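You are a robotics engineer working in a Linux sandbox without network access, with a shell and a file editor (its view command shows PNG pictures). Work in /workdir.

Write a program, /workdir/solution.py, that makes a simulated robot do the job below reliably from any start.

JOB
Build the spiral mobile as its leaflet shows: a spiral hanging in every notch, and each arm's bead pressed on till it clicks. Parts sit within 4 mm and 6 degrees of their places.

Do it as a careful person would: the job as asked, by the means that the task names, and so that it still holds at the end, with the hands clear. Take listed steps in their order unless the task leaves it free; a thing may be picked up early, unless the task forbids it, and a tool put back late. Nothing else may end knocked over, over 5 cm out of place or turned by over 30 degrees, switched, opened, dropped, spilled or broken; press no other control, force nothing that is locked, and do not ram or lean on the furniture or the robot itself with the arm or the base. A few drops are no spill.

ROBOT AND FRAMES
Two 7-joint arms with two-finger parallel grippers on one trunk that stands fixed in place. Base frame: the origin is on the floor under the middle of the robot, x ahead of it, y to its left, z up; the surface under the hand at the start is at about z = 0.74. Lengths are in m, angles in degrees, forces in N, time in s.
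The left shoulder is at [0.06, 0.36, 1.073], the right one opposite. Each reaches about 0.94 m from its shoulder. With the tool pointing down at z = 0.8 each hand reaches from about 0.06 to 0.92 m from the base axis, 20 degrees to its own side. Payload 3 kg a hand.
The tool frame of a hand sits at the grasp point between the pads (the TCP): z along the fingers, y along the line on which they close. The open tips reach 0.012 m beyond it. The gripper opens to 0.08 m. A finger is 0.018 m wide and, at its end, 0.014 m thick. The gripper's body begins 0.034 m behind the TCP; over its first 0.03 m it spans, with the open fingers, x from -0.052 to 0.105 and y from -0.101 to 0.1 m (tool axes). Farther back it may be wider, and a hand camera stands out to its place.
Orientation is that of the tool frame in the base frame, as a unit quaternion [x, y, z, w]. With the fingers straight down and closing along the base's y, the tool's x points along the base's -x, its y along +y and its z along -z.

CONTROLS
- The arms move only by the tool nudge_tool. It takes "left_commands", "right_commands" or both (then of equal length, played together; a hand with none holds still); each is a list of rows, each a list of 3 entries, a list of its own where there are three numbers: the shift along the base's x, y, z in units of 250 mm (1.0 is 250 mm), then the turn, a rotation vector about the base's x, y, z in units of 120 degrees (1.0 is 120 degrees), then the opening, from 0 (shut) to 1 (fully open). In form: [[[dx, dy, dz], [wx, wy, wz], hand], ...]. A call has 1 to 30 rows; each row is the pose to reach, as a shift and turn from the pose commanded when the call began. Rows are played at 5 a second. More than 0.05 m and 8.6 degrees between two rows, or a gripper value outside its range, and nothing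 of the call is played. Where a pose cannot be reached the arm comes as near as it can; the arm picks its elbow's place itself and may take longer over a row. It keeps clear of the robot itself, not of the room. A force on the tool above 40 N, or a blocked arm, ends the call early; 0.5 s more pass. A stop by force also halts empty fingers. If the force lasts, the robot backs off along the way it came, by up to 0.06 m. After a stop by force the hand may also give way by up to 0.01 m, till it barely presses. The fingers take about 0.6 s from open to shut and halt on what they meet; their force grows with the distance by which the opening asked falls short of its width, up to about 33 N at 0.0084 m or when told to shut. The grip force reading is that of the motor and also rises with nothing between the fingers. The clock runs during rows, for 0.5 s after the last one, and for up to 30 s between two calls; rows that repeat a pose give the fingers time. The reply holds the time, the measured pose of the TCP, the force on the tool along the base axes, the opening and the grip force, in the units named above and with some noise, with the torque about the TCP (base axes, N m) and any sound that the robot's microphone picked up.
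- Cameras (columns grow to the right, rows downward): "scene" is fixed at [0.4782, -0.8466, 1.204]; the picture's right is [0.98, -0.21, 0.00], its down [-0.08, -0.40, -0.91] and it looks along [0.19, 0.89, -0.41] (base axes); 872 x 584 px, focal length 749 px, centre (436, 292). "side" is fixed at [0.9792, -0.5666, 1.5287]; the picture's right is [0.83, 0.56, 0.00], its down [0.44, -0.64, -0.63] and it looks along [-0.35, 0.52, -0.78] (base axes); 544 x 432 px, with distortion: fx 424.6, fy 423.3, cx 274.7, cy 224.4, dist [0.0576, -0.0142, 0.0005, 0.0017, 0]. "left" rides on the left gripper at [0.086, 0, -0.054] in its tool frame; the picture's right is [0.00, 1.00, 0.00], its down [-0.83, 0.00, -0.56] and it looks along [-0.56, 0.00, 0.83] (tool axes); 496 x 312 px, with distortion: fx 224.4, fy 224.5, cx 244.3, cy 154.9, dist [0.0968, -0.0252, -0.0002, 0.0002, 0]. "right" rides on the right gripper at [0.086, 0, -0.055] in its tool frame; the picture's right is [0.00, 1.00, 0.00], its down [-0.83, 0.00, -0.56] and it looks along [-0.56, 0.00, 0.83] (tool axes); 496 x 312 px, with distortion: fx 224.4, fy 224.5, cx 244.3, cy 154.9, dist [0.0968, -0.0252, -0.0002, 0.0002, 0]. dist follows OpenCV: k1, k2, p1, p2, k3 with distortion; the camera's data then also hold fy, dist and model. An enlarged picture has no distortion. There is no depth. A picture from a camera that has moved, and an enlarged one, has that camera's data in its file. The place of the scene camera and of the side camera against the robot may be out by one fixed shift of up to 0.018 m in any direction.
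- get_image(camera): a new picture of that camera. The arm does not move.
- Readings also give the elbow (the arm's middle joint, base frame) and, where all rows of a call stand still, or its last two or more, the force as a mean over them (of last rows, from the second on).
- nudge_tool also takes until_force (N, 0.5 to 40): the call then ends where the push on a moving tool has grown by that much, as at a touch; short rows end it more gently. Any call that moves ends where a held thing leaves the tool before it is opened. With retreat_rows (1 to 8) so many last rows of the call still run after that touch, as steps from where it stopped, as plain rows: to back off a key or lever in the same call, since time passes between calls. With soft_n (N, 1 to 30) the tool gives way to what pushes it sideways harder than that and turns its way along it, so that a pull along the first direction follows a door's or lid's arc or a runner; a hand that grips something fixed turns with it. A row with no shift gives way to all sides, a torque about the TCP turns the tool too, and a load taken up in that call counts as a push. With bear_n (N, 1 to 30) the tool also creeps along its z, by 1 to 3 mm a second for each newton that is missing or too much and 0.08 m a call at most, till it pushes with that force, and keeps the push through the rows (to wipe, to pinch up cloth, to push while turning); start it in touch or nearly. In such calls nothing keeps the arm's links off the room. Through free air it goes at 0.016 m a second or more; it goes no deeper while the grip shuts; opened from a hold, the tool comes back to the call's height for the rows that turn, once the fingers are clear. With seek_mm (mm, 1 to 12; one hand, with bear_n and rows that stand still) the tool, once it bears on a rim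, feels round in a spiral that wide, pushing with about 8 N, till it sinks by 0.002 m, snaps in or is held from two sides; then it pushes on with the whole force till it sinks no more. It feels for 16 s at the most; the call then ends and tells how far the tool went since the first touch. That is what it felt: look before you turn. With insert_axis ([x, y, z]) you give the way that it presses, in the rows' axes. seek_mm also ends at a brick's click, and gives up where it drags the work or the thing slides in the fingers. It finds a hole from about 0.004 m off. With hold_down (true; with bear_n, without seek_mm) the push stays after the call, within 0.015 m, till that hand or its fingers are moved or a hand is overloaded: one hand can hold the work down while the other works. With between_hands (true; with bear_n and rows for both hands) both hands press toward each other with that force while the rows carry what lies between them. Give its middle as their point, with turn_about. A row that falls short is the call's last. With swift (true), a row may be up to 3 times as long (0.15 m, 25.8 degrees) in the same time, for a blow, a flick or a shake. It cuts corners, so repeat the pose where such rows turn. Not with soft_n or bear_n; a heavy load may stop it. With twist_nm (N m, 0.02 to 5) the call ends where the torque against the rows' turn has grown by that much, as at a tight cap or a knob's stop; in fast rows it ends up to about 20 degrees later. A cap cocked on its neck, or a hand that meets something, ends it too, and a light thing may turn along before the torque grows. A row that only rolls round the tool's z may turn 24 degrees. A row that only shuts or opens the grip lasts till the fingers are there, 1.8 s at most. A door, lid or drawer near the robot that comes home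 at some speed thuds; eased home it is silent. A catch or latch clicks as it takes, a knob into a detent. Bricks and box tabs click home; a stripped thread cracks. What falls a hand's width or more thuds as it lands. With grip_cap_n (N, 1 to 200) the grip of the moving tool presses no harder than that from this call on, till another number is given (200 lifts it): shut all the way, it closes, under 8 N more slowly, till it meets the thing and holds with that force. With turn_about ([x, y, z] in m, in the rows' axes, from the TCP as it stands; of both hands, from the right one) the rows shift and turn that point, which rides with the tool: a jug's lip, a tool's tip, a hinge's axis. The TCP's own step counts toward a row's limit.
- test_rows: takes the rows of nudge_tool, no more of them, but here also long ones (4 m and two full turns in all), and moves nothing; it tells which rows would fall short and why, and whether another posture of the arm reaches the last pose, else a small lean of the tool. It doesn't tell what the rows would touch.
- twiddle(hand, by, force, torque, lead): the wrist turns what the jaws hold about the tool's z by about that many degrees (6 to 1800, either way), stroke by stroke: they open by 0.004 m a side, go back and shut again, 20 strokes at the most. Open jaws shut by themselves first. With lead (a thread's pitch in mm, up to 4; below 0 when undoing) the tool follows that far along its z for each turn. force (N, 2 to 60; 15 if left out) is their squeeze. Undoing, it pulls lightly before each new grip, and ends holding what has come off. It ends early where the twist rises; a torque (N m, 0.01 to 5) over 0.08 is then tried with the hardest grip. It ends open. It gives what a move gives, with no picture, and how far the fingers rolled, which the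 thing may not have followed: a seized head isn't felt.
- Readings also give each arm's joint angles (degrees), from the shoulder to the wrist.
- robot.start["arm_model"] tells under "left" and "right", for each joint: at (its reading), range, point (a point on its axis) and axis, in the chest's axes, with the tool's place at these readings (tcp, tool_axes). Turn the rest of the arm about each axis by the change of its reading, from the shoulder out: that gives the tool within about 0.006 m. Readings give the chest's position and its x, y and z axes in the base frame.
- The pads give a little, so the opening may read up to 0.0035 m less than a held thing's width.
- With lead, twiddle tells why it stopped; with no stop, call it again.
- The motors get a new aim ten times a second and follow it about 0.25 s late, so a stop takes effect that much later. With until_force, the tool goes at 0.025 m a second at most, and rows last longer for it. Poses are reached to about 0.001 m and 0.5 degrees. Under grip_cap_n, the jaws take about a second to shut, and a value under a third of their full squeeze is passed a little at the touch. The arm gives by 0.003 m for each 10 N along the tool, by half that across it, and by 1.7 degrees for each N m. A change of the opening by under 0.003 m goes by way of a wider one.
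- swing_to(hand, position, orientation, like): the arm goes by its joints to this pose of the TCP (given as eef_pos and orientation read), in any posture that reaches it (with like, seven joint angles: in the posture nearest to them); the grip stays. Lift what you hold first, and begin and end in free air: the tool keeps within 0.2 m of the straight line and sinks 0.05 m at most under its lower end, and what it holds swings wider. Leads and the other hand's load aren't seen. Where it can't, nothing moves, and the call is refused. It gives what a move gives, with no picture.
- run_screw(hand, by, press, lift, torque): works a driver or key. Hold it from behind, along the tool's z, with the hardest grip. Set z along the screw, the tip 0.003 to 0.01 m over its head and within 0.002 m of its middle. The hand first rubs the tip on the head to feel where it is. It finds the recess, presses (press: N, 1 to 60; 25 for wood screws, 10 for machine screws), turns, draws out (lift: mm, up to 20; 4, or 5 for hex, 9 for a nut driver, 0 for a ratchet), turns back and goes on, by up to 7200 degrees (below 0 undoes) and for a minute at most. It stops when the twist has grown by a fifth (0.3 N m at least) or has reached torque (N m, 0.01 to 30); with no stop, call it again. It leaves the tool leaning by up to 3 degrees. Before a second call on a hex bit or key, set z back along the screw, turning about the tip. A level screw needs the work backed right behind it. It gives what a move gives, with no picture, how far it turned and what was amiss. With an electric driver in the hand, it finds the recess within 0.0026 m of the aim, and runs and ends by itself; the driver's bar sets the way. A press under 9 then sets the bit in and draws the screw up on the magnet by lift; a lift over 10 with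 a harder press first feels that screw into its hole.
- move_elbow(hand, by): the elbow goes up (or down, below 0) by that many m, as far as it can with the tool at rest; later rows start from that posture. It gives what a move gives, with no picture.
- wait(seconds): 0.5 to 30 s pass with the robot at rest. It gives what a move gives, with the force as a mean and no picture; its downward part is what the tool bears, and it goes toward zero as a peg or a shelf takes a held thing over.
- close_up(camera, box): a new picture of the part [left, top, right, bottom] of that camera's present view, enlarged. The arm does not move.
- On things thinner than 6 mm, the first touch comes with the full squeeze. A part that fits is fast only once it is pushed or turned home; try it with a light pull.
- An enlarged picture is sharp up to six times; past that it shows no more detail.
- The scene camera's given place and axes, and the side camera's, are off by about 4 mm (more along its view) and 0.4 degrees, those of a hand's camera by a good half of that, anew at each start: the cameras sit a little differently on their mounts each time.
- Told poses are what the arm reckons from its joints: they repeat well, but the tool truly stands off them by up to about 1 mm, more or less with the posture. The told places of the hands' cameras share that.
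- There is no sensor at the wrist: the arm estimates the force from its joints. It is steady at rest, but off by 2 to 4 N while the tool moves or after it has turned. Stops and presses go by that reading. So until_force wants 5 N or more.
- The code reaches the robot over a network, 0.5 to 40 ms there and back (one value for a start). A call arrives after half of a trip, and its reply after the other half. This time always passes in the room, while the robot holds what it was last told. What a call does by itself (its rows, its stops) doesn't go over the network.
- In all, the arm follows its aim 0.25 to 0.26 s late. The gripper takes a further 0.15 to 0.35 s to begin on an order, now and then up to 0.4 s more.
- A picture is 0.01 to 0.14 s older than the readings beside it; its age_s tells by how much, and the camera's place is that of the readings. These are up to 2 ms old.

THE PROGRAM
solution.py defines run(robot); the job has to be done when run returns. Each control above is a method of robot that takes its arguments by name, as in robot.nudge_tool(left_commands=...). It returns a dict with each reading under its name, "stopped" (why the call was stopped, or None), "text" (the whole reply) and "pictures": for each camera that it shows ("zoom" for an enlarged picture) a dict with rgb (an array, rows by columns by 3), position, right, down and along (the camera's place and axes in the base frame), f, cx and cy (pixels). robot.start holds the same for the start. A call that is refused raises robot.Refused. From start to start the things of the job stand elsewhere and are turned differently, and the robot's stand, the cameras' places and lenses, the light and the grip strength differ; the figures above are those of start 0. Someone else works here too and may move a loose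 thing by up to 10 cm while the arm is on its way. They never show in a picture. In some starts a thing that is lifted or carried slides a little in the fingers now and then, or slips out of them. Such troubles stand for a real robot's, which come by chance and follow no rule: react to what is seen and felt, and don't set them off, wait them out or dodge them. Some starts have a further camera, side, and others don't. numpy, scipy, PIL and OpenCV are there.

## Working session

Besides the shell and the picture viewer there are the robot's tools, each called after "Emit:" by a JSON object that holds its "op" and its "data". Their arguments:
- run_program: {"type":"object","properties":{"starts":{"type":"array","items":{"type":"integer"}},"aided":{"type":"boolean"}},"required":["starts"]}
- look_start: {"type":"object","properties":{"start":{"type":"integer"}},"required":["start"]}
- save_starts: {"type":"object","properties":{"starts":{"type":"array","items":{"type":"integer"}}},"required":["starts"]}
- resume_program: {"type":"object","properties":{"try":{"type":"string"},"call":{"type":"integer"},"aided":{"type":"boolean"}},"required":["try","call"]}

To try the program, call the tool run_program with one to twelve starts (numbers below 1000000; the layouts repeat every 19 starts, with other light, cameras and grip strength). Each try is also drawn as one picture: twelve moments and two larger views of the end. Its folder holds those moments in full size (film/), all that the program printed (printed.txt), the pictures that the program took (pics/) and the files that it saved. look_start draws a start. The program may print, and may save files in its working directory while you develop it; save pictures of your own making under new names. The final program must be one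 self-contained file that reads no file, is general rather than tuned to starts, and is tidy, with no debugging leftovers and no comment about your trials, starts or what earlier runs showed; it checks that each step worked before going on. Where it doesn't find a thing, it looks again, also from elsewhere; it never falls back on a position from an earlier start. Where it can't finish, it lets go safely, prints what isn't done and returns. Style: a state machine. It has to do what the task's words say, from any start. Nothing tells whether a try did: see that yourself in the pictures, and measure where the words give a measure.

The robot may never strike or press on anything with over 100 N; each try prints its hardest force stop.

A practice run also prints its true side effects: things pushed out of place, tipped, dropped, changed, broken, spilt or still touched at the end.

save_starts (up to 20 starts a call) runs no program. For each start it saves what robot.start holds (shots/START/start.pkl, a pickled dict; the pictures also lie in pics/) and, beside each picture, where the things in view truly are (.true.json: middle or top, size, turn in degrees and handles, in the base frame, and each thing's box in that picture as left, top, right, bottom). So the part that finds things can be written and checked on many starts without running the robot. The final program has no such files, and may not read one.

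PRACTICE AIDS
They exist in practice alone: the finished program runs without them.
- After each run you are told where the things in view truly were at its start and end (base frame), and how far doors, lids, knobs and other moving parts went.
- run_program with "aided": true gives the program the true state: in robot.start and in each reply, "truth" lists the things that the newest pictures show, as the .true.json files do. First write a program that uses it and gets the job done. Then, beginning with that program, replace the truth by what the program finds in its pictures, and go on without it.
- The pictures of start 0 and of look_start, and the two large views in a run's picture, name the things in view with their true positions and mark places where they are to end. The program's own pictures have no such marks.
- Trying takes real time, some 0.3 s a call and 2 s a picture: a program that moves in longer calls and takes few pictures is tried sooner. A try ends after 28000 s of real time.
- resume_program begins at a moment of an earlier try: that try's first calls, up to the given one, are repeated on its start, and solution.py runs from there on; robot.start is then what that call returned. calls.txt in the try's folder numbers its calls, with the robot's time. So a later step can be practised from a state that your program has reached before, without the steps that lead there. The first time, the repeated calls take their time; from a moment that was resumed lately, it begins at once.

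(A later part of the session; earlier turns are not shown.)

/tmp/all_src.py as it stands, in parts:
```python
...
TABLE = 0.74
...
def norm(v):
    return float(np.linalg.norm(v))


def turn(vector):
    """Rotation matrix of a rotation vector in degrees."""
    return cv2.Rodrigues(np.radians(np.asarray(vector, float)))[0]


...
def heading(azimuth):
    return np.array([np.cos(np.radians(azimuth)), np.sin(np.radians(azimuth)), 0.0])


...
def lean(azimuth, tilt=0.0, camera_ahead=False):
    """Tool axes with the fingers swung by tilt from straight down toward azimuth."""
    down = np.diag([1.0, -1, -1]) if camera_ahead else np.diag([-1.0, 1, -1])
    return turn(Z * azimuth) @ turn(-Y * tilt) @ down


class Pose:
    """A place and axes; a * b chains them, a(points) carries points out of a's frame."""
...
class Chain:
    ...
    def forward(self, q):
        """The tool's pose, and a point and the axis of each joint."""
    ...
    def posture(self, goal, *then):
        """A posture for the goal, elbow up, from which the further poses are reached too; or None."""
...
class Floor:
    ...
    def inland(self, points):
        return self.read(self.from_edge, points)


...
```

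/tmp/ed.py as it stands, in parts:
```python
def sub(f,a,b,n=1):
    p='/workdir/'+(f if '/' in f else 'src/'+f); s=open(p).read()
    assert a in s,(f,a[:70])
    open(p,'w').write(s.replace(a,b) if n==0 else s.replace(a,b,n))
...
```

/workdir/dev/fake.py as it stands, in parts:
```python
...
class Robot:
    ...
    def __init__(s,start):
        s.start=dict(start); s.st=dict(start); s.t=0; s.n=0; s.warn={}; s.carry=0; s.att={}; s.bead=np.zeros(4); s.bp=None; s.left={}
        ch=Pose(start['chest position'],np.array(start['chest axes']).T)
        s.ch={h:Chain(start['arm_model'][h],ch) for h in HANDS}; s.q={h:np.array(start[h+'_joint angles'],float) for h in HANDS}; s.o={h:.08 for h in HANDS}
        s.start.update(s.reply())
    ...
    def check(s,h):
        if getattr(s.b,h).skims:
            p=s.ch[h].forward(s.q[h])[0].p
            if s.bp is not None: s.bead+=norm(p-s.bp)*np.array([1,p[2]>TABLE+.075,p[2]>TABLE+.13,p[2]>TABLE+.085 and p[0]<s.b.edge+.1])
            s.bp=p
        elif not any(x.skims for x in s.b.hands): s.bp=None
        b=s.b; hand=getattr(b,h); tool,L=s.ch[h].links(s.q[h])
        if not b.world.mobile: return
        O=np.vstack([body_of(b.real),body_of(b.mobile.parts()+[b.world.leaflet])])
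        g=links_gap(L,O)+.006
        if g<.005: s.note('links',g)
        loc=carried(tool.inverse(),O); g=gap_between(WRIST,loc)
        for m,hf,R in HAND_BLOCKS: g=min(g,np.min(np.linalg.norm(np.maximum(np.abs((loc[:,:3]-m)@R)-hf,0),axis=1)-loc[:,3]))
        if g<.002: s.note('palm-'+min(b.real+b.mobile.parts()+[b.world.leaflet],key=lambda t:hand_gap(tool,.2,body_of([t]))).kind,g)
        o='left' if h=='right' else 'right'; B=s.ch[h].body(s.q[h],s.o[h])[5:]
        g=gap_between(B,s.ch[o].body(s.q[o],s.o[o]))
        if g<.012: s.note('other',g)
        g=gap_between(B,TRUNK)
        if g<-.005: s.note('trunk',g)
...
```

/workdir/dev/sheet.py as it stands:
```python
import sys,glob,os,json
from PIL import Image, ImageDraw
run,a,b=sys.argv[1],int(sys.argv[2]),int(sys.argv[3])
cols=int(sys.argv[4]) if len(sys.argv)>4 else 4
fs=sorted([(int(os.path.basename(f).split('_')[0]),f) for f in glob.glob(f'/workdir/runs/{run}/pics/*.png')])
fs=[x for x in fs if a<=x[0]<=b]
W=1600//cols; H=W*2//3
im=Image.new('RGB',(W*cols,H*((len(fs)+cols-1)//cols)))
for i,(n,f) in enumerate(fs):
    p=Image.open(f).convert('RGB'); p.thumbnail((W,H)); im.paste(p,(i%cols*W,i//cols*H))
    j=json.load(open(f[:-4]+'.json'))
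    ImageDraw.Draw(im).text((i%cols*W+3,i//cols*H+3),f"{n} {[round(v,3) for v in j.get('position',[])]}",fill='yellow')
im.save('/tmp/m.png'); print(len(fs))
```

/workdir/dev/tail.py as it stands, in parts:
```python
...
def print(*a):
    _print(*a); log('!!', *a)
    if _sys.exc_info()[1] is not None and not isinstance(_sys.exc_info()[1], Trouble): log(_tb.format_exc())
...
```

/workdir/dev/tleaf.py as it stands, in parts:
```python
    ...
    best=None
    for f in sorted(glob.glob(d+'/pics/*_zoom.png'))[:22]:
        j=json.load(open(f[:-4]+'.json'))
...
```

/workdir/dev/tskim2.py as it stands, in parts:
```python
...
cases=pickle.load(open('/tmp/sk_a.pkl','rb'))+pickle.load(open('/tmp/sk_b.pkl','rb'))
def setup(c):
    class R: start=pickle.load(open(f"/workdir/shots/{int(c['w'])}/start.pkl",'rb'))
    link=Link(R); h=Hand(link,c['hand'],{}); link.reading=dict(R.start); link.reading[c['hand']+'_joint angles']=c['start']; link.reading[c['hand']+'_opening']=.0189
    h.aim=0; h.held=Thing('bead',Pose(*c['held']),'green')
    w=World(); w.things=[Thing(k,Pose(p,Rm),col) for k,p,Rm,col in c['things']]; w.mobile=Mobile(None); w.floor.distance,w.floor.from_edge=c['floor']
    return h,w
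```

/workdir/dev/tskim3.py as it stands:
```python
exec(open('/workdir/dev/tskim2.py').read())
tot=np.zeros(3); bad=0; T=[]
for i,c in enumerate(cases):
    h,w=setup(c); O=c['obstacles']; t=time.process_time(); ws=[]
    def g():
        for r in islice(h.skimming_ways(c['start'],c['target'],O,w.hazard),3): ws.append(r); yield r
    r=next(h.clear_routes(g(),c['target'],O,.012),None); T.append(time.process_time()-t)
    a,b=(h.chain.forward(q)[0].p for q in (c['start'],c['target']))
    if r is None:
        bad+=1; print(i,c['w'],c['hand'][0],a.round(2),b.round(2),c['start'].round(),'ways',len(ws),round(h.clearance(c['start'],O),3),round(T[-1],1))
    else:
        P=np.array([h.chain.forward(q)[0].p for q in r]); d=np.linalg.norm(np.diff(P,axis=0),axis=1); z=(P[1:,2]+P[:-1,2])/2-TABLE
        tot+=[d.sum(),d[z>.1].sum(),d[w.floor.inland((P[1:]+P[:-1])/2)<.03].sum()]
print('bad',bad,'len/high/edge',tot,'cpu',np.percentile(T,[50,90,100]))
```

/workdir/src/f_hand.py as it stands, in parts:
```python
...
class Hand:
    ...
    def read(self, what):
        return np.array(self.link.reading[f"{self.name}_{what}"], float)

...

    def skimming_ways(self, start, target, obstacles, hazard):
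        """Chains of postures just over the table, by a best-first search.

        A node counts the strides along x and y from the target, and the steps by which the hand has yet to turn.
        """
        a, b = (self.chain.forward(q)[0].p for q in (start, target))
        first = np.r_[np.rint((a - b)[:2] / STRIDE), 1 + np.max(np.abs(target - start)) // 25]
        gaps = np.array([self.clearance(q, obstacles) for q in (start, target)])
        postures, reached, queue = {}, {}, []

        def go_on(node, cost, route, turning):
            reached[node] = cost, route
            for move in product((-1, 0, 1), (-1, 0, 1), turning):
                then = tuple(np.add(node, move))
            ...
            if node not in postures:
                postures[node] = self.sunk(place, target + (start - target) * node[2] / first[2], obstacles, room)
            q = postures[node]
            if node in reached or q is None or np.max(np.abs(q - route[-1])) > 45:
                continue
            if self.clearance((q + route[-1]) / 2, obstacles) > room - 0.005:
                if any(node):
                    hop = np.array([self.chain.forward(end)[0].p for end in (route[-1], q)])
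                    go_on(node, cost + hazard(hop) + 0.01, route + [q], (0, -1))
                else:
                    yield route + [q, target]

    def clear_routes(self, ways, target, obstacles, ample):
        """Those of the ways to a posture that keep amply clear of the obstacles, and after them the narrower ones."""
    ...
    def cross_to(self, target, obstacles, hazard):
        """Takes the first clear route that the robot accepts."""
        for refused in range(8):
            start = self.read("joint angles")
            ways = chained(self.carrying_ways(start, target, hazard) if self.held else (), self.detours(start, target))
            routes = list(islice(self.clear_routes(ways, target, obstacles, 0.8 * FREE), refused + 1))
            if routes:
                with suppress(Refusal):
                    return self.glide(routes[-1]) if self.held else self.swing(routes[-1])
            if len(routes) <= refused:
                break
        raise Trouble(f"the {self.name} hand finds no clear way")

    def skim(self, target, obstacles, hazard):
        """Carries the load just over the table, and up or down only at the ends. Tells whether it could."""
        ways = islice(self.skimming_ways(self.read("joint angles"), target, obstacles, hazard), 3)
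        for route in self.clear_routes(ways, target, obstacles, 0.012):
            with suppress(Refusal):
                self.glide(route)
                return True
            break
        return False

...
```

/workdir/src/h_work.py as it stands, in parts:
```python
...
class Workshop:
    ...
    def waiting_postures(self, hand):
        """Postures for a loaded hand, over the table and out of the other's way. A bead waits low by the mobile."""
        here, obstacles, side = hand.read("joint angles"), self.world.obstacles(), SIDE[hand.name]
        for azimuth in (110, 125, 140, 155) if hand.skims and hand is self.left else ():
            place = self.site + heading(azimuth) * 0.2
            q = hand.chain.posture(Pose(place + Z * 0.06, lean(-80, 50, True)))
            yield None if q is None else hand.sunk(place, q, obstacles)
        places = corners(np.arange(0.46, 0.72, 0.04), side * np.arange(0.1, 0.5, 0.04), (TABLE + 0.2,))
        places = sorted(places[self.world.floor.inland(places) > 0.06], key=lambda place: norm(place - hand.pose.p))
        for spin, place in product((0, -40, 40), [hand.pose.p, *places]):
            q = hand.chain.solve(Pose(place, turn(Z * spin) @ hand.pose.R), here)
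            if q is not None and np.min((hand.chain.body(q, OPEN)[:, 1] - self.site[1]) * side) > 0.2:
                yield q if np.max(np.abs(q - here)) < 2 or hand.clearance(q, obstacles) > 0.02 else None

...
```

View /tmp/m.png

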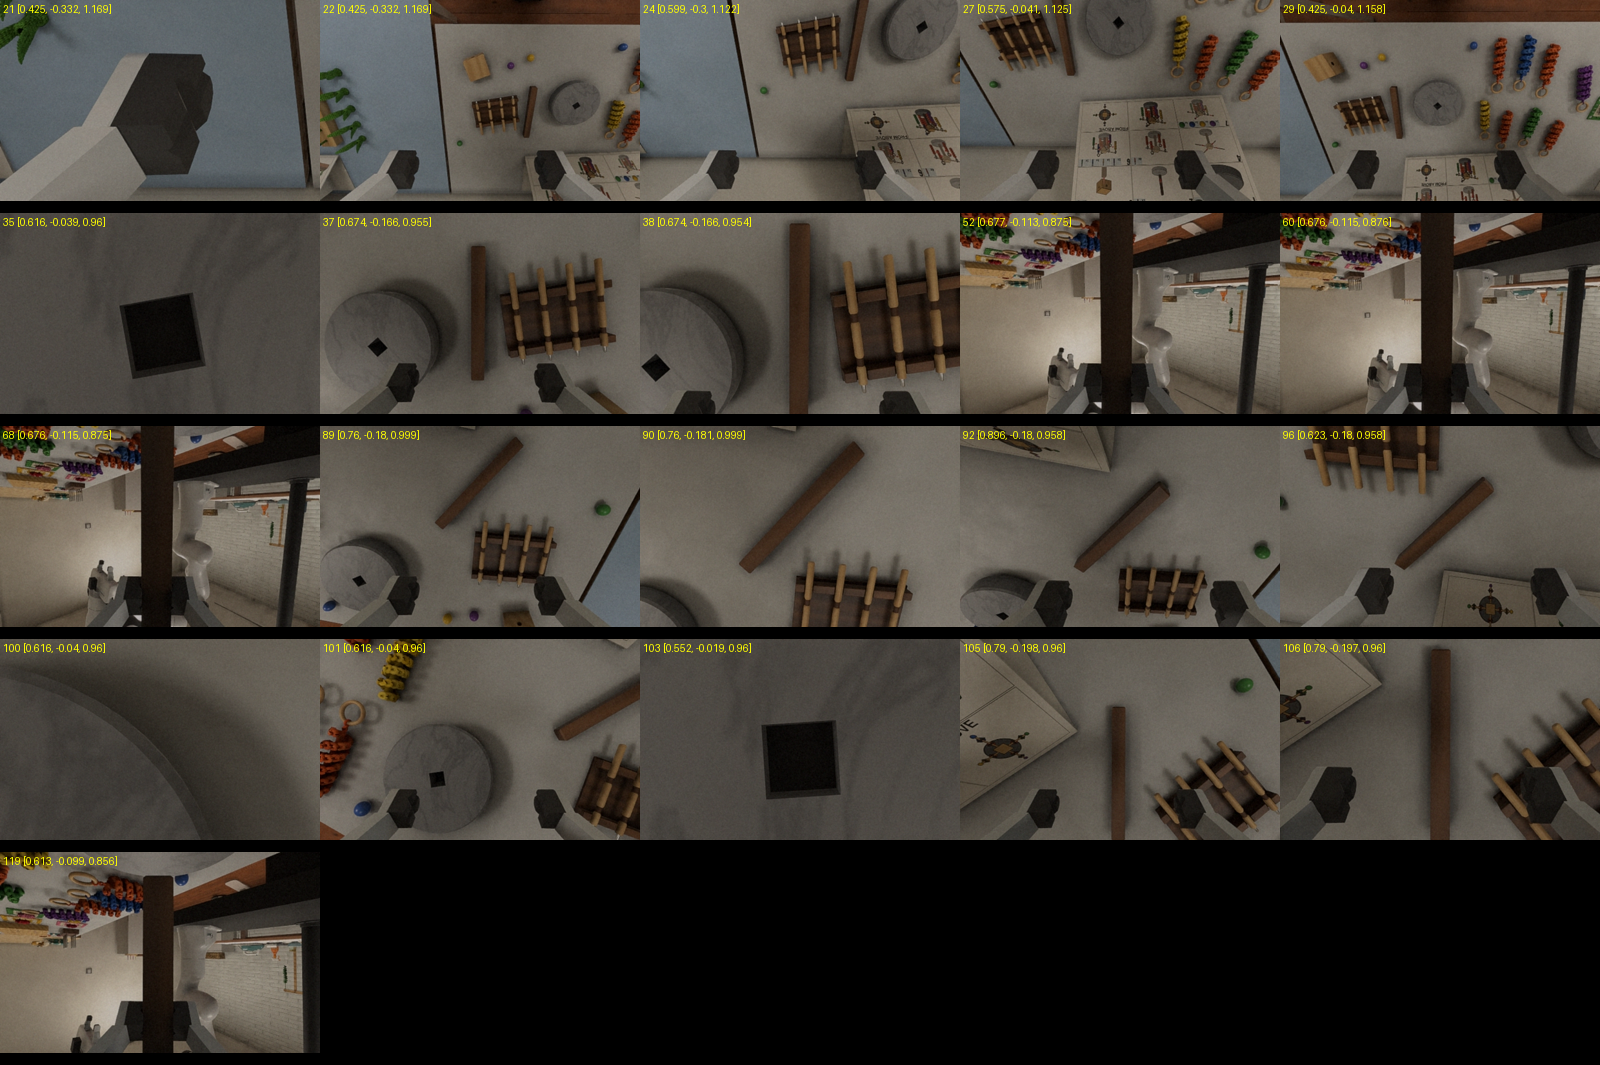

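```bash
cd /workdir && ls runs/050_start110/pics | grep png | sed 's/_zoom.png//' | sort -n | tr '\n' ' ' | tail -c 520; python3 dev/sheet.py 050_start110 835 925 5
```

```text
 516 518 520 529 531 536 537 551 552 555 557 565 567 575 586 592 593 607 608 610 612 620 622 630 642 648 649 663 664 666 668 677 679 687 697 705 706 716 726 738 739 741 743 751 753 762 763 783 790 792 794 800 808 810 823 824 828 831 836 847 854 855 874 884 886 893 895 897 906 909 921 932 939 940 958 965 967 969 978 980 992 1004 1011 1012 1028 1035 1037 1039 1048 1051 1063 1073 1080 1081 1100 1108 1110 1112 1121 1123 1134 1135 1136 1137 1138 1140 1151 1154 1165 1167 1169 1171 1180 1182 1193 1203 1205 1206 1207 1208 13
```

View /tmp/m.png

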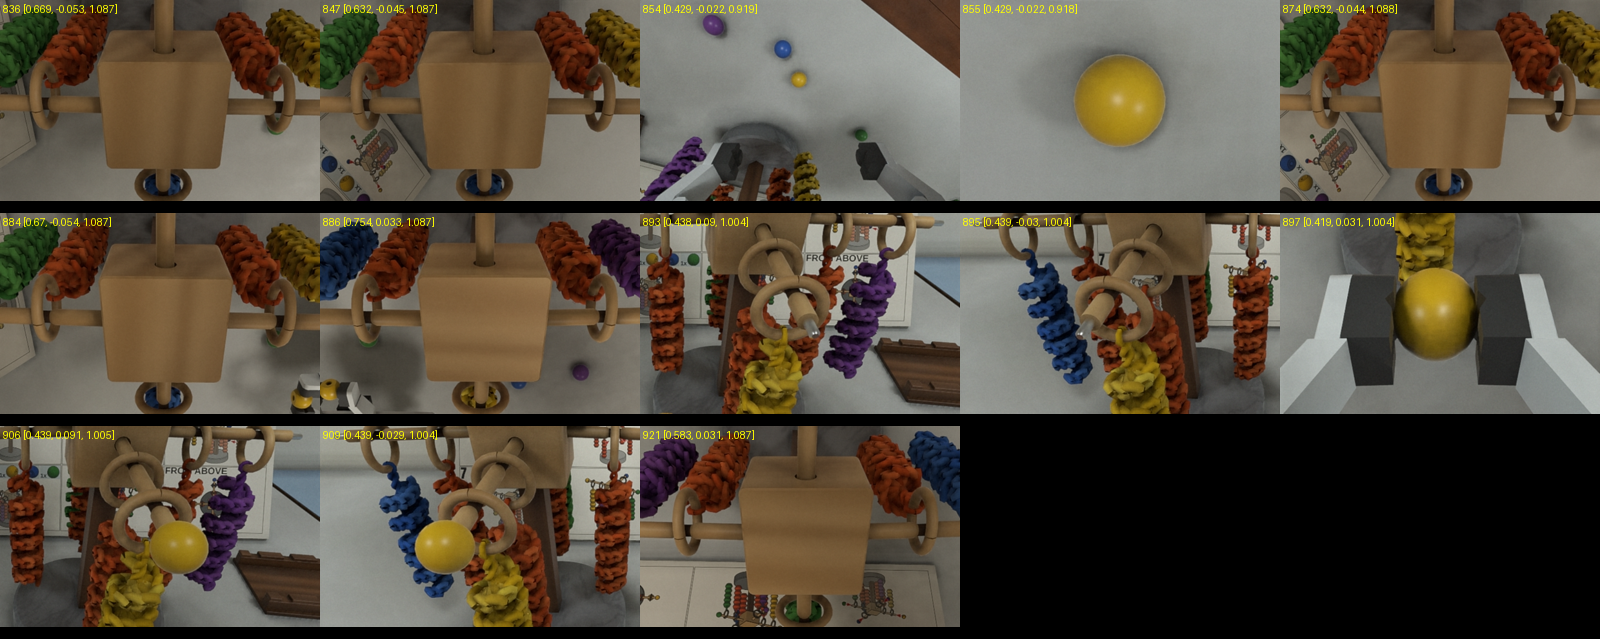

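```bash
cd /workdir && cat dev/tskim.py dev/tskim2.py | cut -c1-260
```

```text
import sys
sys.argv=sys.argv[:1]+sys.argv[1:]
src=open('/workdir/dev/fake.py').read().replace("if __name__=='__main__':","if False:")
exec(src)
cases=[]
_s=Hand.skim
def rec(hand,target,obstacles,hazard):
    cases.append(dict(hand=hand.name,start=hand.read('joint angles'),target=target,obstacles=obstacles,held=(hand.held.pose.p,hand.held.pose.R),things=[(t.kind,t.pose.p,t.pose.R,t.colour) for t in hazard.__self__.things+hazard.__self__.mobile.parts()],floor=(h
    return _s(hand,target,obstacles,hazard)
Hand.skim=rec
for W_ in sys.argv[2:]: trial(W_)
pickle.dump(cases,open(sys.argv[1],'wb'))
exec(open('/workdir/dev/lib.py').read())
import time
cases=pickle.load(open('/tmp/sk_a.pkl','rb'))+pickle.load(open('/tmp/sk_b.pkl','rb'))
def setup(c):
    class R: start=pickle.load(open(f"/workdir/shots/{int(c['w'])}/start.pkl",'rb'))
    link=Link(R); h=Hand(link,c['hand'],{}); link.reading=dict(R.start); link.reading[c['hand']+'_joint angles']=c['start']; link.reading[c['hand']+'_opening']=.0189
    h.aim=0; h.held=Thing('bead',Pose(*c['held']),'green')
    w=World(); w.things=[Thing(k,Pose(p,Rm),col) for k,p,Rm,col in c['things']]; w.mobile=Mobile(None); w.floor.distance,w.floor.from_edge=c['floor']
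    return h,w
```

```bash
cd /workdir && python3 dev/sheet.py 050_start110 1108 1210 5
```

```text
25
```

View /tmp/m.png

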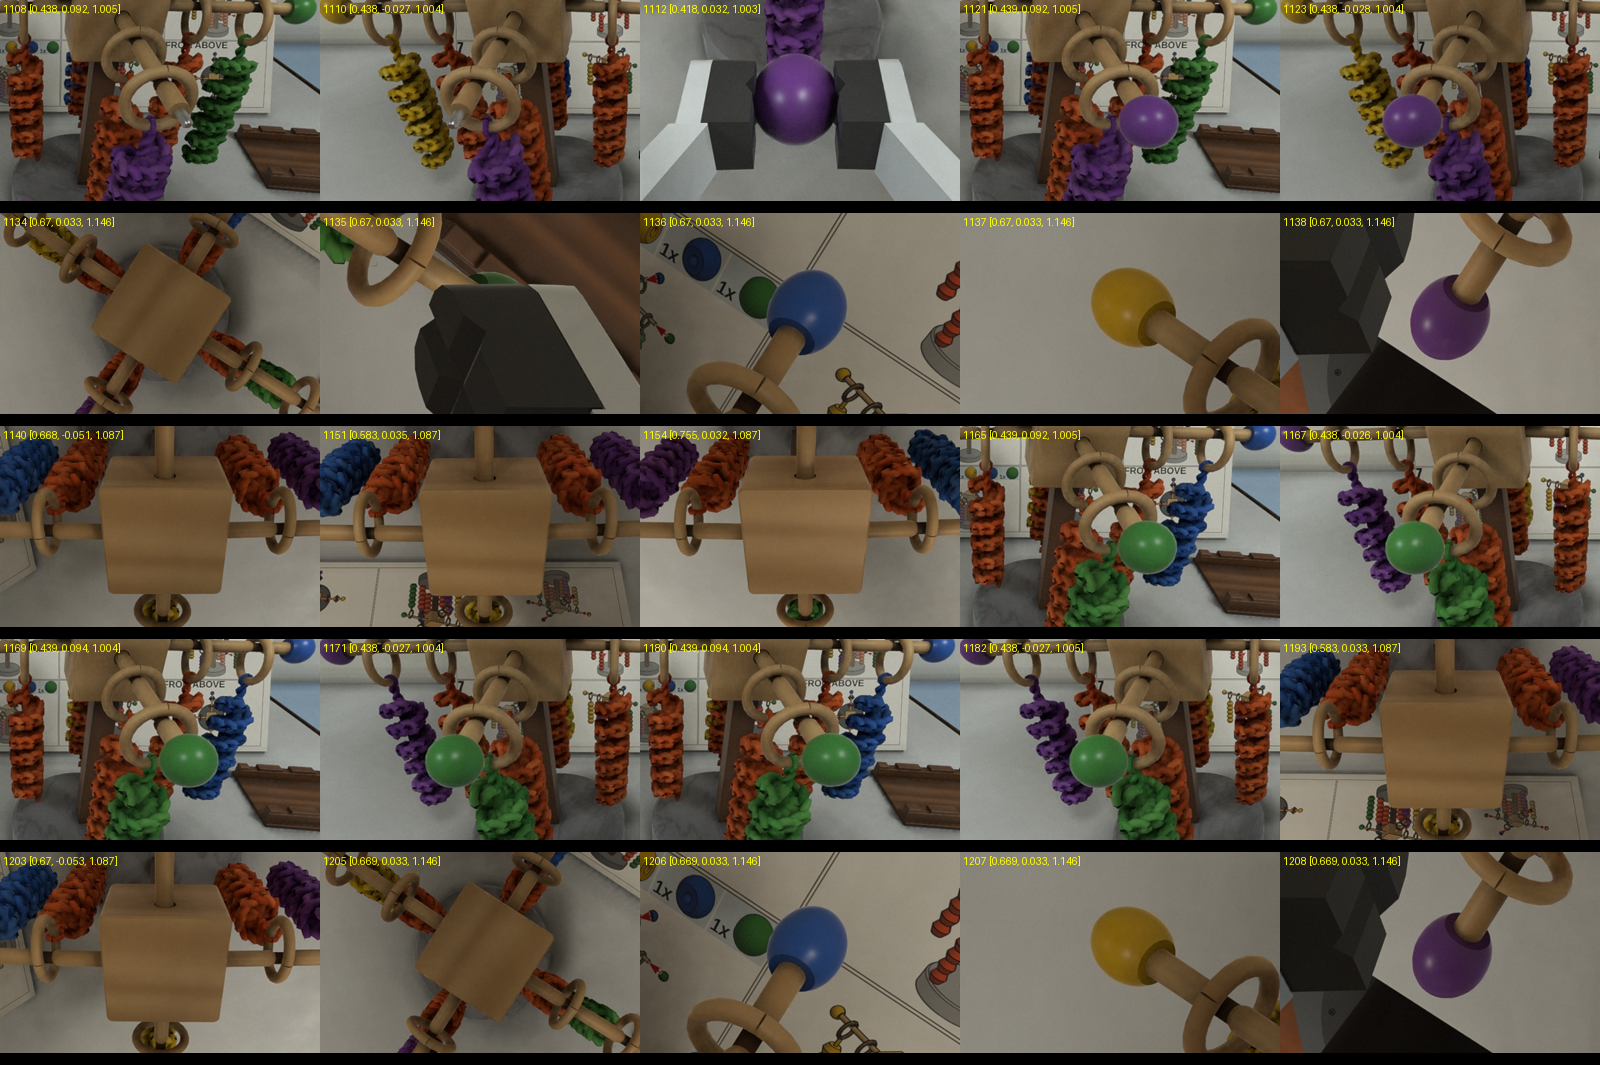

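```bash
cd /workdir && python3 dev/sheet.py 050_start110 753 832 4; awk '$1>735 && $1<775' runs/050_start110/calls.txt | tr '\n' ';'
```

```text
14
736 1061.2 s nudge_tool;737 1062.2 s nudge_tool;738 1065.7 s nudge_tool;739 1066.9 s nudge_tool;740 1067.8 s nudge_tool;741 1067.8 s close_up;742 1069.2 s nudge_tool;743 1070.8 s nudge_tool;744 1072.3 s nudge_tool;745 1073.4 s nudge_tool;746 1074.7 s nudge_tool;747 1076.4 s nudge_tool;748 1077.6 s nudge_tool;749 1077.6 s close_up;750 1079.2 s nudge_tool;751 1079.2 s close_up;752 1080.5 s nudge_tool;753 1081.7 s nudge_tool;754 1083.6 s nudge_tool;755 1084.8 s nudge_tool;756 1087.1 s swing_to;757 1089.4 s swing_to;758 1090.6 s nudge_tool;759 1091.8 s swing_to;760 1094.0 s swing_to;761 1096.2 s swing_to;762 1097.4 s swing_to;763 1097.4 s close_up;764 1097.7 s close_up;765 1098.9 s swing_to;766 1100.9 s swing_to;767 1102.1 s swing_to;768 1102.1 s close_up;769 1104.5 s swing_to;770 1105.8 s nudge_tool;771 1105.8 s close_up;772 1107.6 s nudge_tool;773 1111.2 s swing_to;774 1113.6 s swing_to;
```

View /tmp/m.png

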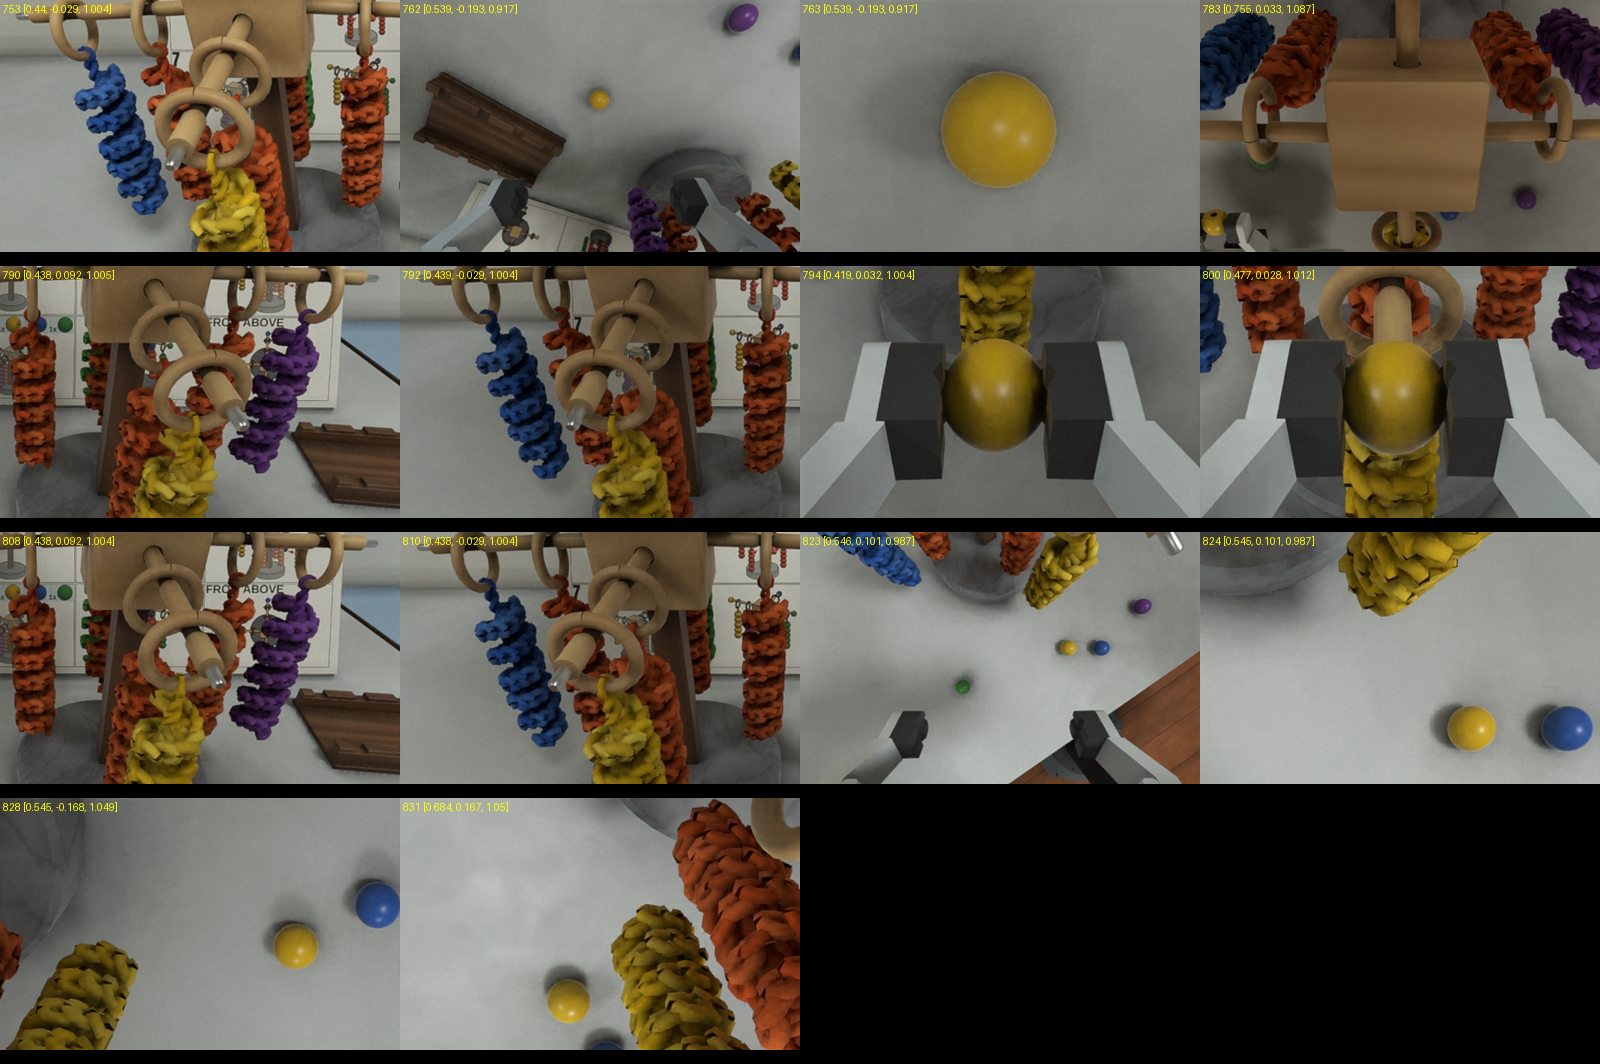

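```bash
cd /workdir; export OMP_NUM_THREADS=1 OPENBLAS_NUM_THREADS=1; (python3 dev/tskim.py /tmp/sk_a.pkl 4 1 2 3 5 6 8 9 > /tmp/a.txt 2>&1 &  python3 dev/tskim.py /tmp/sk_b.pkl 7 10 12 13 14 15 16 17 18 > /tmp/b.txt 2>&1; wait); cut -c1-170 /tmp/a.txt /tmp/b.txt
```

```text
== 4 OK   P=[0.67 0.  ] t=1179 carry=513 cpu=45 bead=[4.8  3.13 2.77 0.02] turns=13 relays=yeb,pus,blb drops=
   ! skim False [ 0.58 -0.22  0.8 ]->[0.6  0.19 0.79] cpu 8 0 travel<travel<park<grip_hub
== 1 OK   P=[ 0.69 -0.13] t=1161 carry=479 cpu=26 bead=[3.96 1.54 1.41 0.  ] turns=13 relays=blb,yeb drops=
== 2 OK   P=[ 0.72 -0.04] t=1190 carry=499 cpu=36 bead=[3.88 1.54 1.4  0.  ] turns=13 relays=grb,blb,ors,yeb drops=
== 3 OK   P=[ 0.67 -0.05] t=1153 carry=506 cpu=33 bead=[4.13 1.54 1.4  0.  ] turns=13 relays=pub,grb drops=
== 5 OK   P=[ 0.65 -0.02] t=1105 carry=462 cpu=23 bead=[3.51 1.52 1.39 0.  ] turns=12 relays=grb,pub drops=
== 6 OK   P=[0.64 0.07] t=1168 carry=509 cpu=40 bead=[4.08 2.66 2.42 0.  ] turns=14 relays=grb drops=
   ! skim False [ 0.46 -0.12  0.8 ]->[0.57 0.26 0.79] cpu 8 0 travel<travel<park<grip_hub
== 8 OK   P=[0.65 0.04] t=1318 carry=581 cpu=86 bead=[6.23 3.64 3.37 0.27] turns=14 relays=yeb,ors,grb,blb,pub,yes drops=
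   ! skim False [ 0.54 -0.16  0.8 ]->[0.58 0.23 0.79] cpu 8 0 travel<travel<park<grip_hub
   ! skim False [ 0.5  -0.06  0.8 ]->[0.58 0.23 0.79] cpu 7 0 travel<travel<park<grip_hub
== 9 OK   P=[ 0.65 -0.07] t=1165 carry=502 cpu=45 bead=[4.77 1.62 1.4  0.05] turns=12 relays=blb,pub,pop,pus,grb drops=
== 7 OK   P=[ 0.61 -0.01] t=1128 carry=489 cpu=47 bead=[4.88 2.96 2.73 0.  ] turns=12 relays=grb,yeb drops=
   ! skim False [ 0.58 -0.23  0.8 ]->[0.54 0.18 0.79] cpu 8 0 travel<travel<park<grip_hub
== 10 OK   P=[ 0.73 -0.06] t=1164 carry=499 cpu=32 bead=[4.32 2.41 2.11 0.16] turns=12 relays=yeb,pub,grb drops=
   ! skim False [ 0.58 -0.2   0.8 ]->[0.66 0.13 0.79] cpu 6 0 travel<travel<park<grip_hub
== 12 OK   P=[0.7 0. ] t=1115 carry=520 cpu=37 bead=[3.59 1.59 1.39 0.02] turns=12 relays= drops=
== 13 OK   P=[0.7 0. ] t=1203 carry=505 cpu=50 bead=[4.17 2.3  2.02 0.16] turns=13 relays=blb,grb,pub,ors,grs drops=
   ! skim False [ 0.56 -0.12  0.8 ]->[0.63 0.19 0.79] cpu 6 0 travel<travel<park<grip_hub
== 14 OK   P=[0.62 0.02] t=1169 carry=522 cpu=36 bead=[3.47 1.56 1.39 0.  ] turns=14 relays=blb drops=
== 15 OK   P=[0.67 0.03] t=1153 carry=522 cpu=32 bead=[3.97 1.87 1.61 0.  ] turns=13 relays=grb drops=
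   ! skim False [0.54 0.16 0.8 ]->[0.6  0.22 0.79] cpu 0 0 travel<travel<park<grip_hub
== 16 OK   P=[ 0.72 -0.04] t=1216 carry=563 cpu=49 bead=[5.74 4.   3.68 0.61] turns=15 relays=ors,grb drops=
   ! skim False [ 0.53 -0.21  0.8 ]->[0.65 0.15 0.79] cpu 7 0 travel<travel<park<grip_hub
   ! skim False [ 0.6  -0.18  0.8 ]->[0.65 0.15 0.79] cpu 8 0 travel<travel<park<grip_hub
== 17 OK   P=[ 0.61 -0.06] t=1121 carry=487 cpu=59 bead=[5.43 2.76 2.45 0.  ] turns=13 relays=grb drops=
   ! skim False [ 0.54 -0.26  0.8 ]->[0.54 0.13 0.79] cpu 8 0 travel<travel<park<grip_hub
   ! skim False [ 0.5  -0.24  0.8 ]->[0.54 0.13 0.79] cpu 7 0 travel<travel<park<grip_hub
== 18 OK   P=[0.68 0.03] t=1185 carry=527 cpu=31 bead=[4.45 2.29 1.97 0.  ] turns=13 relays=yeb,blb,grb drops=
   ! skim False [ 0.58 -0.12  0.8 ]->[0.61 0.22 0.79] cpu 7 0 travel<travel<park<grip_hub
```

```bash
cd /workdir && export OMP_NUM_THREADS=1 OPENBLAS_NUM_THREADS=1; sed -i "s/c\['start'\].round(),'ways'/c['start'].round(),c['target'].round(),'ways'/" dev/tskim3.py; time python3 dev/tskim3.py
```

```text
8 4 l [ 0.58 -0.22  0.8 ] [0.6  0.19 0.79] [  48.   64.    0.   57.   -0.   59. -132.] [ -2.  35.  11. 121.  82.  42.  34.] ways 0 0.039 6.4
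56 6 l [ 0.46 -0.12  0.8 ] [0.57 0.26 0.79] [  50.   36.    0.  109.   -0.   35. -129.] [ -9.  31.   9. 128.  78.  46.  29.] ways 0 0.047 6.3
66 8 l [ 0.54 -0.16  0.8 ] [0.58 0.23 0.79] [  47.   48.    0.   87.   -0.   45. -103.] [ -6.  32.  10. 126.  80.  44.  31.] ways 0 0.021 7.2
68 8 l [ 0.5  -0.06  0.8 ] [0.58 0.23 0.79] [  44.   34.    0.  114.   -0.   33. -106.] [ -6.  32.  10. 126.  80.  44.  31.] ways 0 0.015 6.4
88 7 l [ 0.58 -0.23  0.8 ] [0.54 0.18 0.79] [  49.   65.    0.   54.   -0.   60. -101.] [  1.  29.  11. 131.  90.  41.  26.] ways 0 0.032 9.6
98 10 l [ 0.58 -0.2   0.8 ] [0.66 0.13 0.79] [  47.   59.    0.   65.   -0.   55. -133.] [  2.  42.  13. 108.  78.  38.  43.] ways 0 0.02 7.4
119 13 l [ 0.56 -0.12  0.8 ] [0.63 0.19 0.79] [  44.   46.    0.   92.   -0.   43. -106.] [ -3.  38.  11. 116.  78.  42.  37.] ways 0 0.023 5.8
135 15 l [0.54 0.16 0.8 ] [0.6  0.22 0.79] [  15.   24.    6.  133.   -6.   24. -183.] [ -5.  34.  11. 122.  79.  43.  33.] ways 3 0.013 0.1
142 16 l [ 0.53 -0.21  0.8 ] [0.65 0.15 0.79] [  51.   54.    0.   76.   -0.   50. -129.] [  1.  41.  12. 111.  78.  39.  41.] ways 0 0.046 6.0
144 16 l [ 0.6  -0.18  0.8 ] [0.65 0.15 0.79] [  43.   59.    3.   66.   -3.   55. -164.] [  1.  41.  12. 111.  78.  39.  41.] ways 0 0.013 6.9
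153 17 l [ 0.54 -0.26  0.8 ] [0.54 0.13 0.79] [  52.   65.    0.   54.   -0.   60. -128.] [  6.  30.  12. 129.  95.  38.  27.] ways 0 0.016 10.2
155 17 l [ 0.5  -0.24  0.8 ] [0.54 0.13 0.79] [  53.   55.    0.   75.   -0.   51. -126.] [  6.  30.  12. 129.  95.  38.  27.] ways 0 0.043 7.3
164 18 l [ 0.58 -0.12  0.8 ] [0.61 0.22 0.79] [  40.   48.    3.   87.   -3.   45. -165.] [ -5.  35.  11. 120.  78.  43.  34.] ways 0 0.008 6.3
bad 13 len/high/edge [39.8261  7.2501  4.0727] cpu [ 0.07    5.7776 10.189 ]
real	3m30.616s
user	3m30.391s
sys	0m0.172s
```

```bash
cd /workdir && cat > /tmp/e2.py <<'E'
exec(open('/workdir/dev/ed.py').read())
f='src/f_hand.py'
sub(f,'''    def skimming_ways(self, start, target, obstacles, hazard):''','''    def skimming_ways(self, start, target, obstacles, hazard, turning_zone):''')
sub(f,'''        A node counts the strides along x and y from the target, and the steps by which the hand has yet to turn.
''','''        A node counts the strides along x and y from the target, and the steps by which the hand has yet to turn.
        It turns only within so many strides of the target.
''')
sub(f,'''route + [q], (0, -1))''','''route + [q], (0, -1) if norm(node[:2]) < turning_zone else (0,))''')
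sub(f,'''        ways = islice(self.skimming_ways(self.read("joint angles"), target, obstacles, hazard), 3)
''','''        start = self.read("joint angles")
        ways = chained(*(islice(self.skimming_ways(start, target, obstacles, hazard, zone), 3) for zone in (np.inf, 4)))
''')
E
python3 /tmp/e2.py; cat > dev/tskim4.py <<'E'
exec(open('/workdir/dev/tskim2.py').read())
for i in map(int,sys.argv[1:]):
  c=cases[i]
  for zone in (3,5):
    h,w=setup(c); O=c['obstacles']; t=time.process_time(); ws=[]
    def g():
        for r in islice(h.skimming_ways(c['start'],c['target'],O,w.hazard,zone),3): ws.append(r); yield r
    r=next(h.clear_routes(g(),c['target'],O,.012),None); T=time.process_time()-t
    if r is None: print(i,zone,'none',len(ws),round(T,1)); continue
    P=np.array([h.chain.forward(q)[0].p for q in r]); d=np.linalg.norm(np.diff(P,axis=0),axis=1); z=(P[1:,2]+P[:-1,2])/2-TABLE
    print(i,zone,'len %.2f high %.2f edge %.2f min inland %.3f'%(d.sum(),d[z>.1].sum(),d[w.floor.inland((P[1:]+P[:-1])/2)<.03].sum(),w.floor.inland(P).min()),round(T,1))
E
export OMP_NUM_THREADS=1 OPENBLAS_NUM_THREADS=1; (python3 dev/tskim4.py 8 56 66 68 88 98 > /tmp/a.txt 2>&1 & python3 dev/tskim4.py 119 135 142 144 153 155 164 > /tmp/b.txt 2>&1; wait); cat /tmp/a.txt /tmp/b.txt
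```

```text
8 3 len 0.72 high 0.00 edge 0.28 min inland 0.000 1.6
8 5 len 0.70 high 0.00 edge 0.28 min inland 0.000 1.5
56 3 len 0.64 high 0.00 edge 0.23 min inland 0.000 1.6
56 5 len 0.58 high 0.00 edge 0.23 min inland 0.000 1.2
66 3 len 0.67 high 0.00 edge 0.32 min inland 0.000 1.4
66 5 len 0.58 high 0.00 edge 0.32 min inland 0.000 1.3
68 3 len 0.58 high 0.00 edge 0.31 min inland 0.000 1.5
68 5 len 0.50 high 0.00 edge 0.31 min inland 0.000 1.1
88 3 len 0.77 high 0.00 edge 0.32 min inland 0.000 1.4
88 5 len 0.69 high 0.00 edge 0.32 min inland 0.000 1.3
98 3 len 0.59 high 0.00 edge 0.20 min inland 0.000 0.9
98 5 len 0.56 high 0.00 edge 0.20 min inland 0.000 0.8
119 3 len 0.61 high 0.00 edge 0.31 min inland 0.000 1.0
119 5 len 0.52 high 0.00 edge 0.31 min inland 0.000 1.0
135 3 none 3 0.2
135 5 none 3 0.1
142 3 len 0.59 high 0.00 edge 0.29 min inland 0.000 1.1
142 5 len 0.57 high 0.00 edge 0.29 min inland 0.000 1.2
144 3 len 0.63 high 0.00 edge 0.32 min inland 0.000 1.3
144 5 len 0.59 high 0.00 edge 0.32 min inland 0.000 1.2
153 3 len 0.67 high 0.00 edge 0.31 min inland 0.000 1.7
153 5 len 0.64 high 0.00 edge 0.31 min inland 0.000 1.5
155 3 len 0.68 high 0.00 edge 0.31 min inland 0.000 1.7
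155 5 len 0.60 high 0.00 edge 0.31 min inland 0.000 1.6
164 3 len 0.61 high 0.00 edge 0.24 min inland 0.000 1.7
164 5 len 0.61 high 0.00 edge 0.24 min inland 0.000 1.5
```

```bash
cd /workdir && cat > /tmp/e3.py <<'E'
exec(open('/workdir/dev/ed.py').read())
f='src/f_hand.py'
sub(f,'''    def skimming_ways(self, start, target, obstacles, hazard, turning_zone):''','''    def skimming_ways(self, start, target, obstacles, hazard):''')
sub(f,'''        It turns only within so many strides of the target.
''','')
sub(f,'''route + [q], (0, -1) if norm(node[:2]) < turning_zone else (0,))''','''route + [q], (0, -1))''')
sub(f,'''        start = self.read("joint angles")
        ways = chained(*(islice(self.skimming_ways(start, target, obstacles, hazard, zone), 3) for zone in (np.inf, 4)))
''','''        ways = islice(self.skimming_ways(self.read("joint angles"), target, obstacles, hazard), 3)
''')
f='src/h_work.py'
sub(f,'''heading(azimuth) * 0.2
            q = hand.chain.posture(Pose(place + Z * 0.06, lean(-80, 50, True)))''','''heading(azimuth) * 0.23
            q = hand.chain.posture(Pose(place + Z * 0.06, lean(0, 50, True)))''')
s=open('/workdir/dev/fake.py').read()
s=s.replace("s.bead=np.zeros(4)","s.bead=np.zeros(5)").replace("p[0]<s.b.edge+.1])","p[0]<s.b.edge+.1,p[0]<s.b.edge+.03])")
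open('/workdir/dev/fake.py','w').write(s)
E
python3 /tmp/e3.py; time T=200 C=170 dev/fk.sh 4 6 7 8 16 17 10 13
```

```text
== 4 OK   P=[0.67 0.  ] t=1230 carry=563 cpu=43 bead=[5.04 2.04 1.26 0.14 0.  ] turns=13 relays=yeb,pus,blb drops=
== 6 OK   P=[0.64 0.07] t=1210 carry=551 cpu=37 bead=[4.7  2.2  1.28 0.   0.  ] turns=14 relays=grb drops=
== 7 OK   P=[ 0.61 -0.01] t=1177 carry=538 cpu=42 bead=[5.06 2.25 1.26 0.24 0.  ] turns=12 relays=grb,yeb drops=
== 8 OK   P=[0.65 0.04] t=1364 carry=626 cpu=70 bead=[6.17 2.72 1.47 0.65 0.25] turns=14 relays=yeb,ors,grb,blb,pub,yes drops=
== 16 OK   P=[ 0.72 -0.04] t=1239 carry=586 cpu=31 bead=[4.68 2.09 1.35 0.42 0.04] turns=15 relays=ors,grb drops=
== 17 OK   P=[ 0.61 -0.06] t=1150 carry=516 cpu=53 bead=[5.32 2.12 1.36 0.23 0.  ] turns=13 relays=grb drops=
== 10 OK   P=[ 0.73 -0.06] t=1208 carry=543 cpu=34 bead=[4.73 1.58 1.23 0.   0.01] turns=12 relays=yeb,pub,grb drops=
== 13 OK   P=[0.7 0. ] t=1268 carry=569 cpu=46 bead=[4.86 1.95 1.27 0.17 0.01] turns=13 relays=blb,grb,pub,ors,grs drops=
real	3m14.816s
user	5m57.854s
sys	0m0.405s
```

```bash
cd /workdir; cat dev/resume.py dev/dev.sh | cut -c1-300; python3 dev/lint.py
```

```text
# resume.py RUN_startS 'python setting m (mobile), w (world)'  -> experiment tail on stdout
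import sys,pickle,base64,zlib,numpy as np
w=pickle.load(open(f'/workdir/runs/{sys.argv[1]}/world.pkl','rb'))
L=lambda a:np.round(a,5).tolist()
S=pickle.load(open(f"/workdir/shots/{int(sys.argv[1].split('start')[1])%19}/start.pkl",'rb'))
import json
print(f'''
import base64, zlib
_init0 = Link.__init__
def _init(self, robot):
    _init0(self, robot); s = self.reading = dict(robot.start)
    s["pictures"] = {{h: robot.get_image(camera=h)["pictures"][h] for h in HANDS}}
    s.setdefault("arm_model", {json.loads(json.dumps(S['arm_model'],default=lambda a:np.asarray(a).tolist()))!r})
Link.__init__ = _init
def _survey(self, _):
    w = self.world
    for hand in self.hands: hand.aim = float(hand.read("opening"))
    w.things = [Thing(k, Pose(p, R), c, m) for k, p, R, c, m in {[(k,L(p),L(R),c,float(m)) for k,p,R,c,m in w['things']]}]
    w.feet = [Thing("foot", Pose({L(w['foot'][0])}, {L(w['foot'][1])}))]
    w.leaflet = Thing("leaflet", Pose({L(w['leaflet'][0])}, {L(w['leaflet'][1])}), None, 9)
    w.floor.bare = np.frombuffer(zlib.decompress(base64.b64decode({base64.b64encode(zlib.compress(w['bare'].tobytes()))!r})), bool).copy()
    self.plan(); m = w.mobile
    {sys.argv[2]}
    if m.post: w.things = [t for t in w.things if t.kind in ("spiral", "bead")]
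    for hand in self.hands:
        hand.grip(OPEN); self.visit(hand, OUTLOOKS[0]); hand.white = hand.white * table_colour(hand.look()) / 128; hand.calibrate(); self.park(hand)
    if m.post:
        w.things = []
        for hand in self.hands:
            for o in OUTLOOKS[:2] + OUTLOOKS[4:6] + OUTLOOKS[3:4]:
                self.visit(hand, o); self.observe(hand)
            self.park(hand)
        w.things = [t for t in w.things if t.kind in ("spiral", "bead")]
Builder.survey = _survey; _wrap(Builder, 'survey')
''')
#!/bin/bash
# dev.sh [python line appended]
cd /workdir; cat src/*.py dev/tail.py > solution.py; for l in "$@"; do echo "$l" >> solution.py; done; python3 -m py_compile solution.py; python3 -m pyflakes solution.py 2>/dev/null | head
unused []
 local socket_outline ['eye']
 local leaflet_outline ['eye']
 local anyhow ['held']
 local movable ['accept']
undefined []
3020 lines; >120: 0  >110: 147
```

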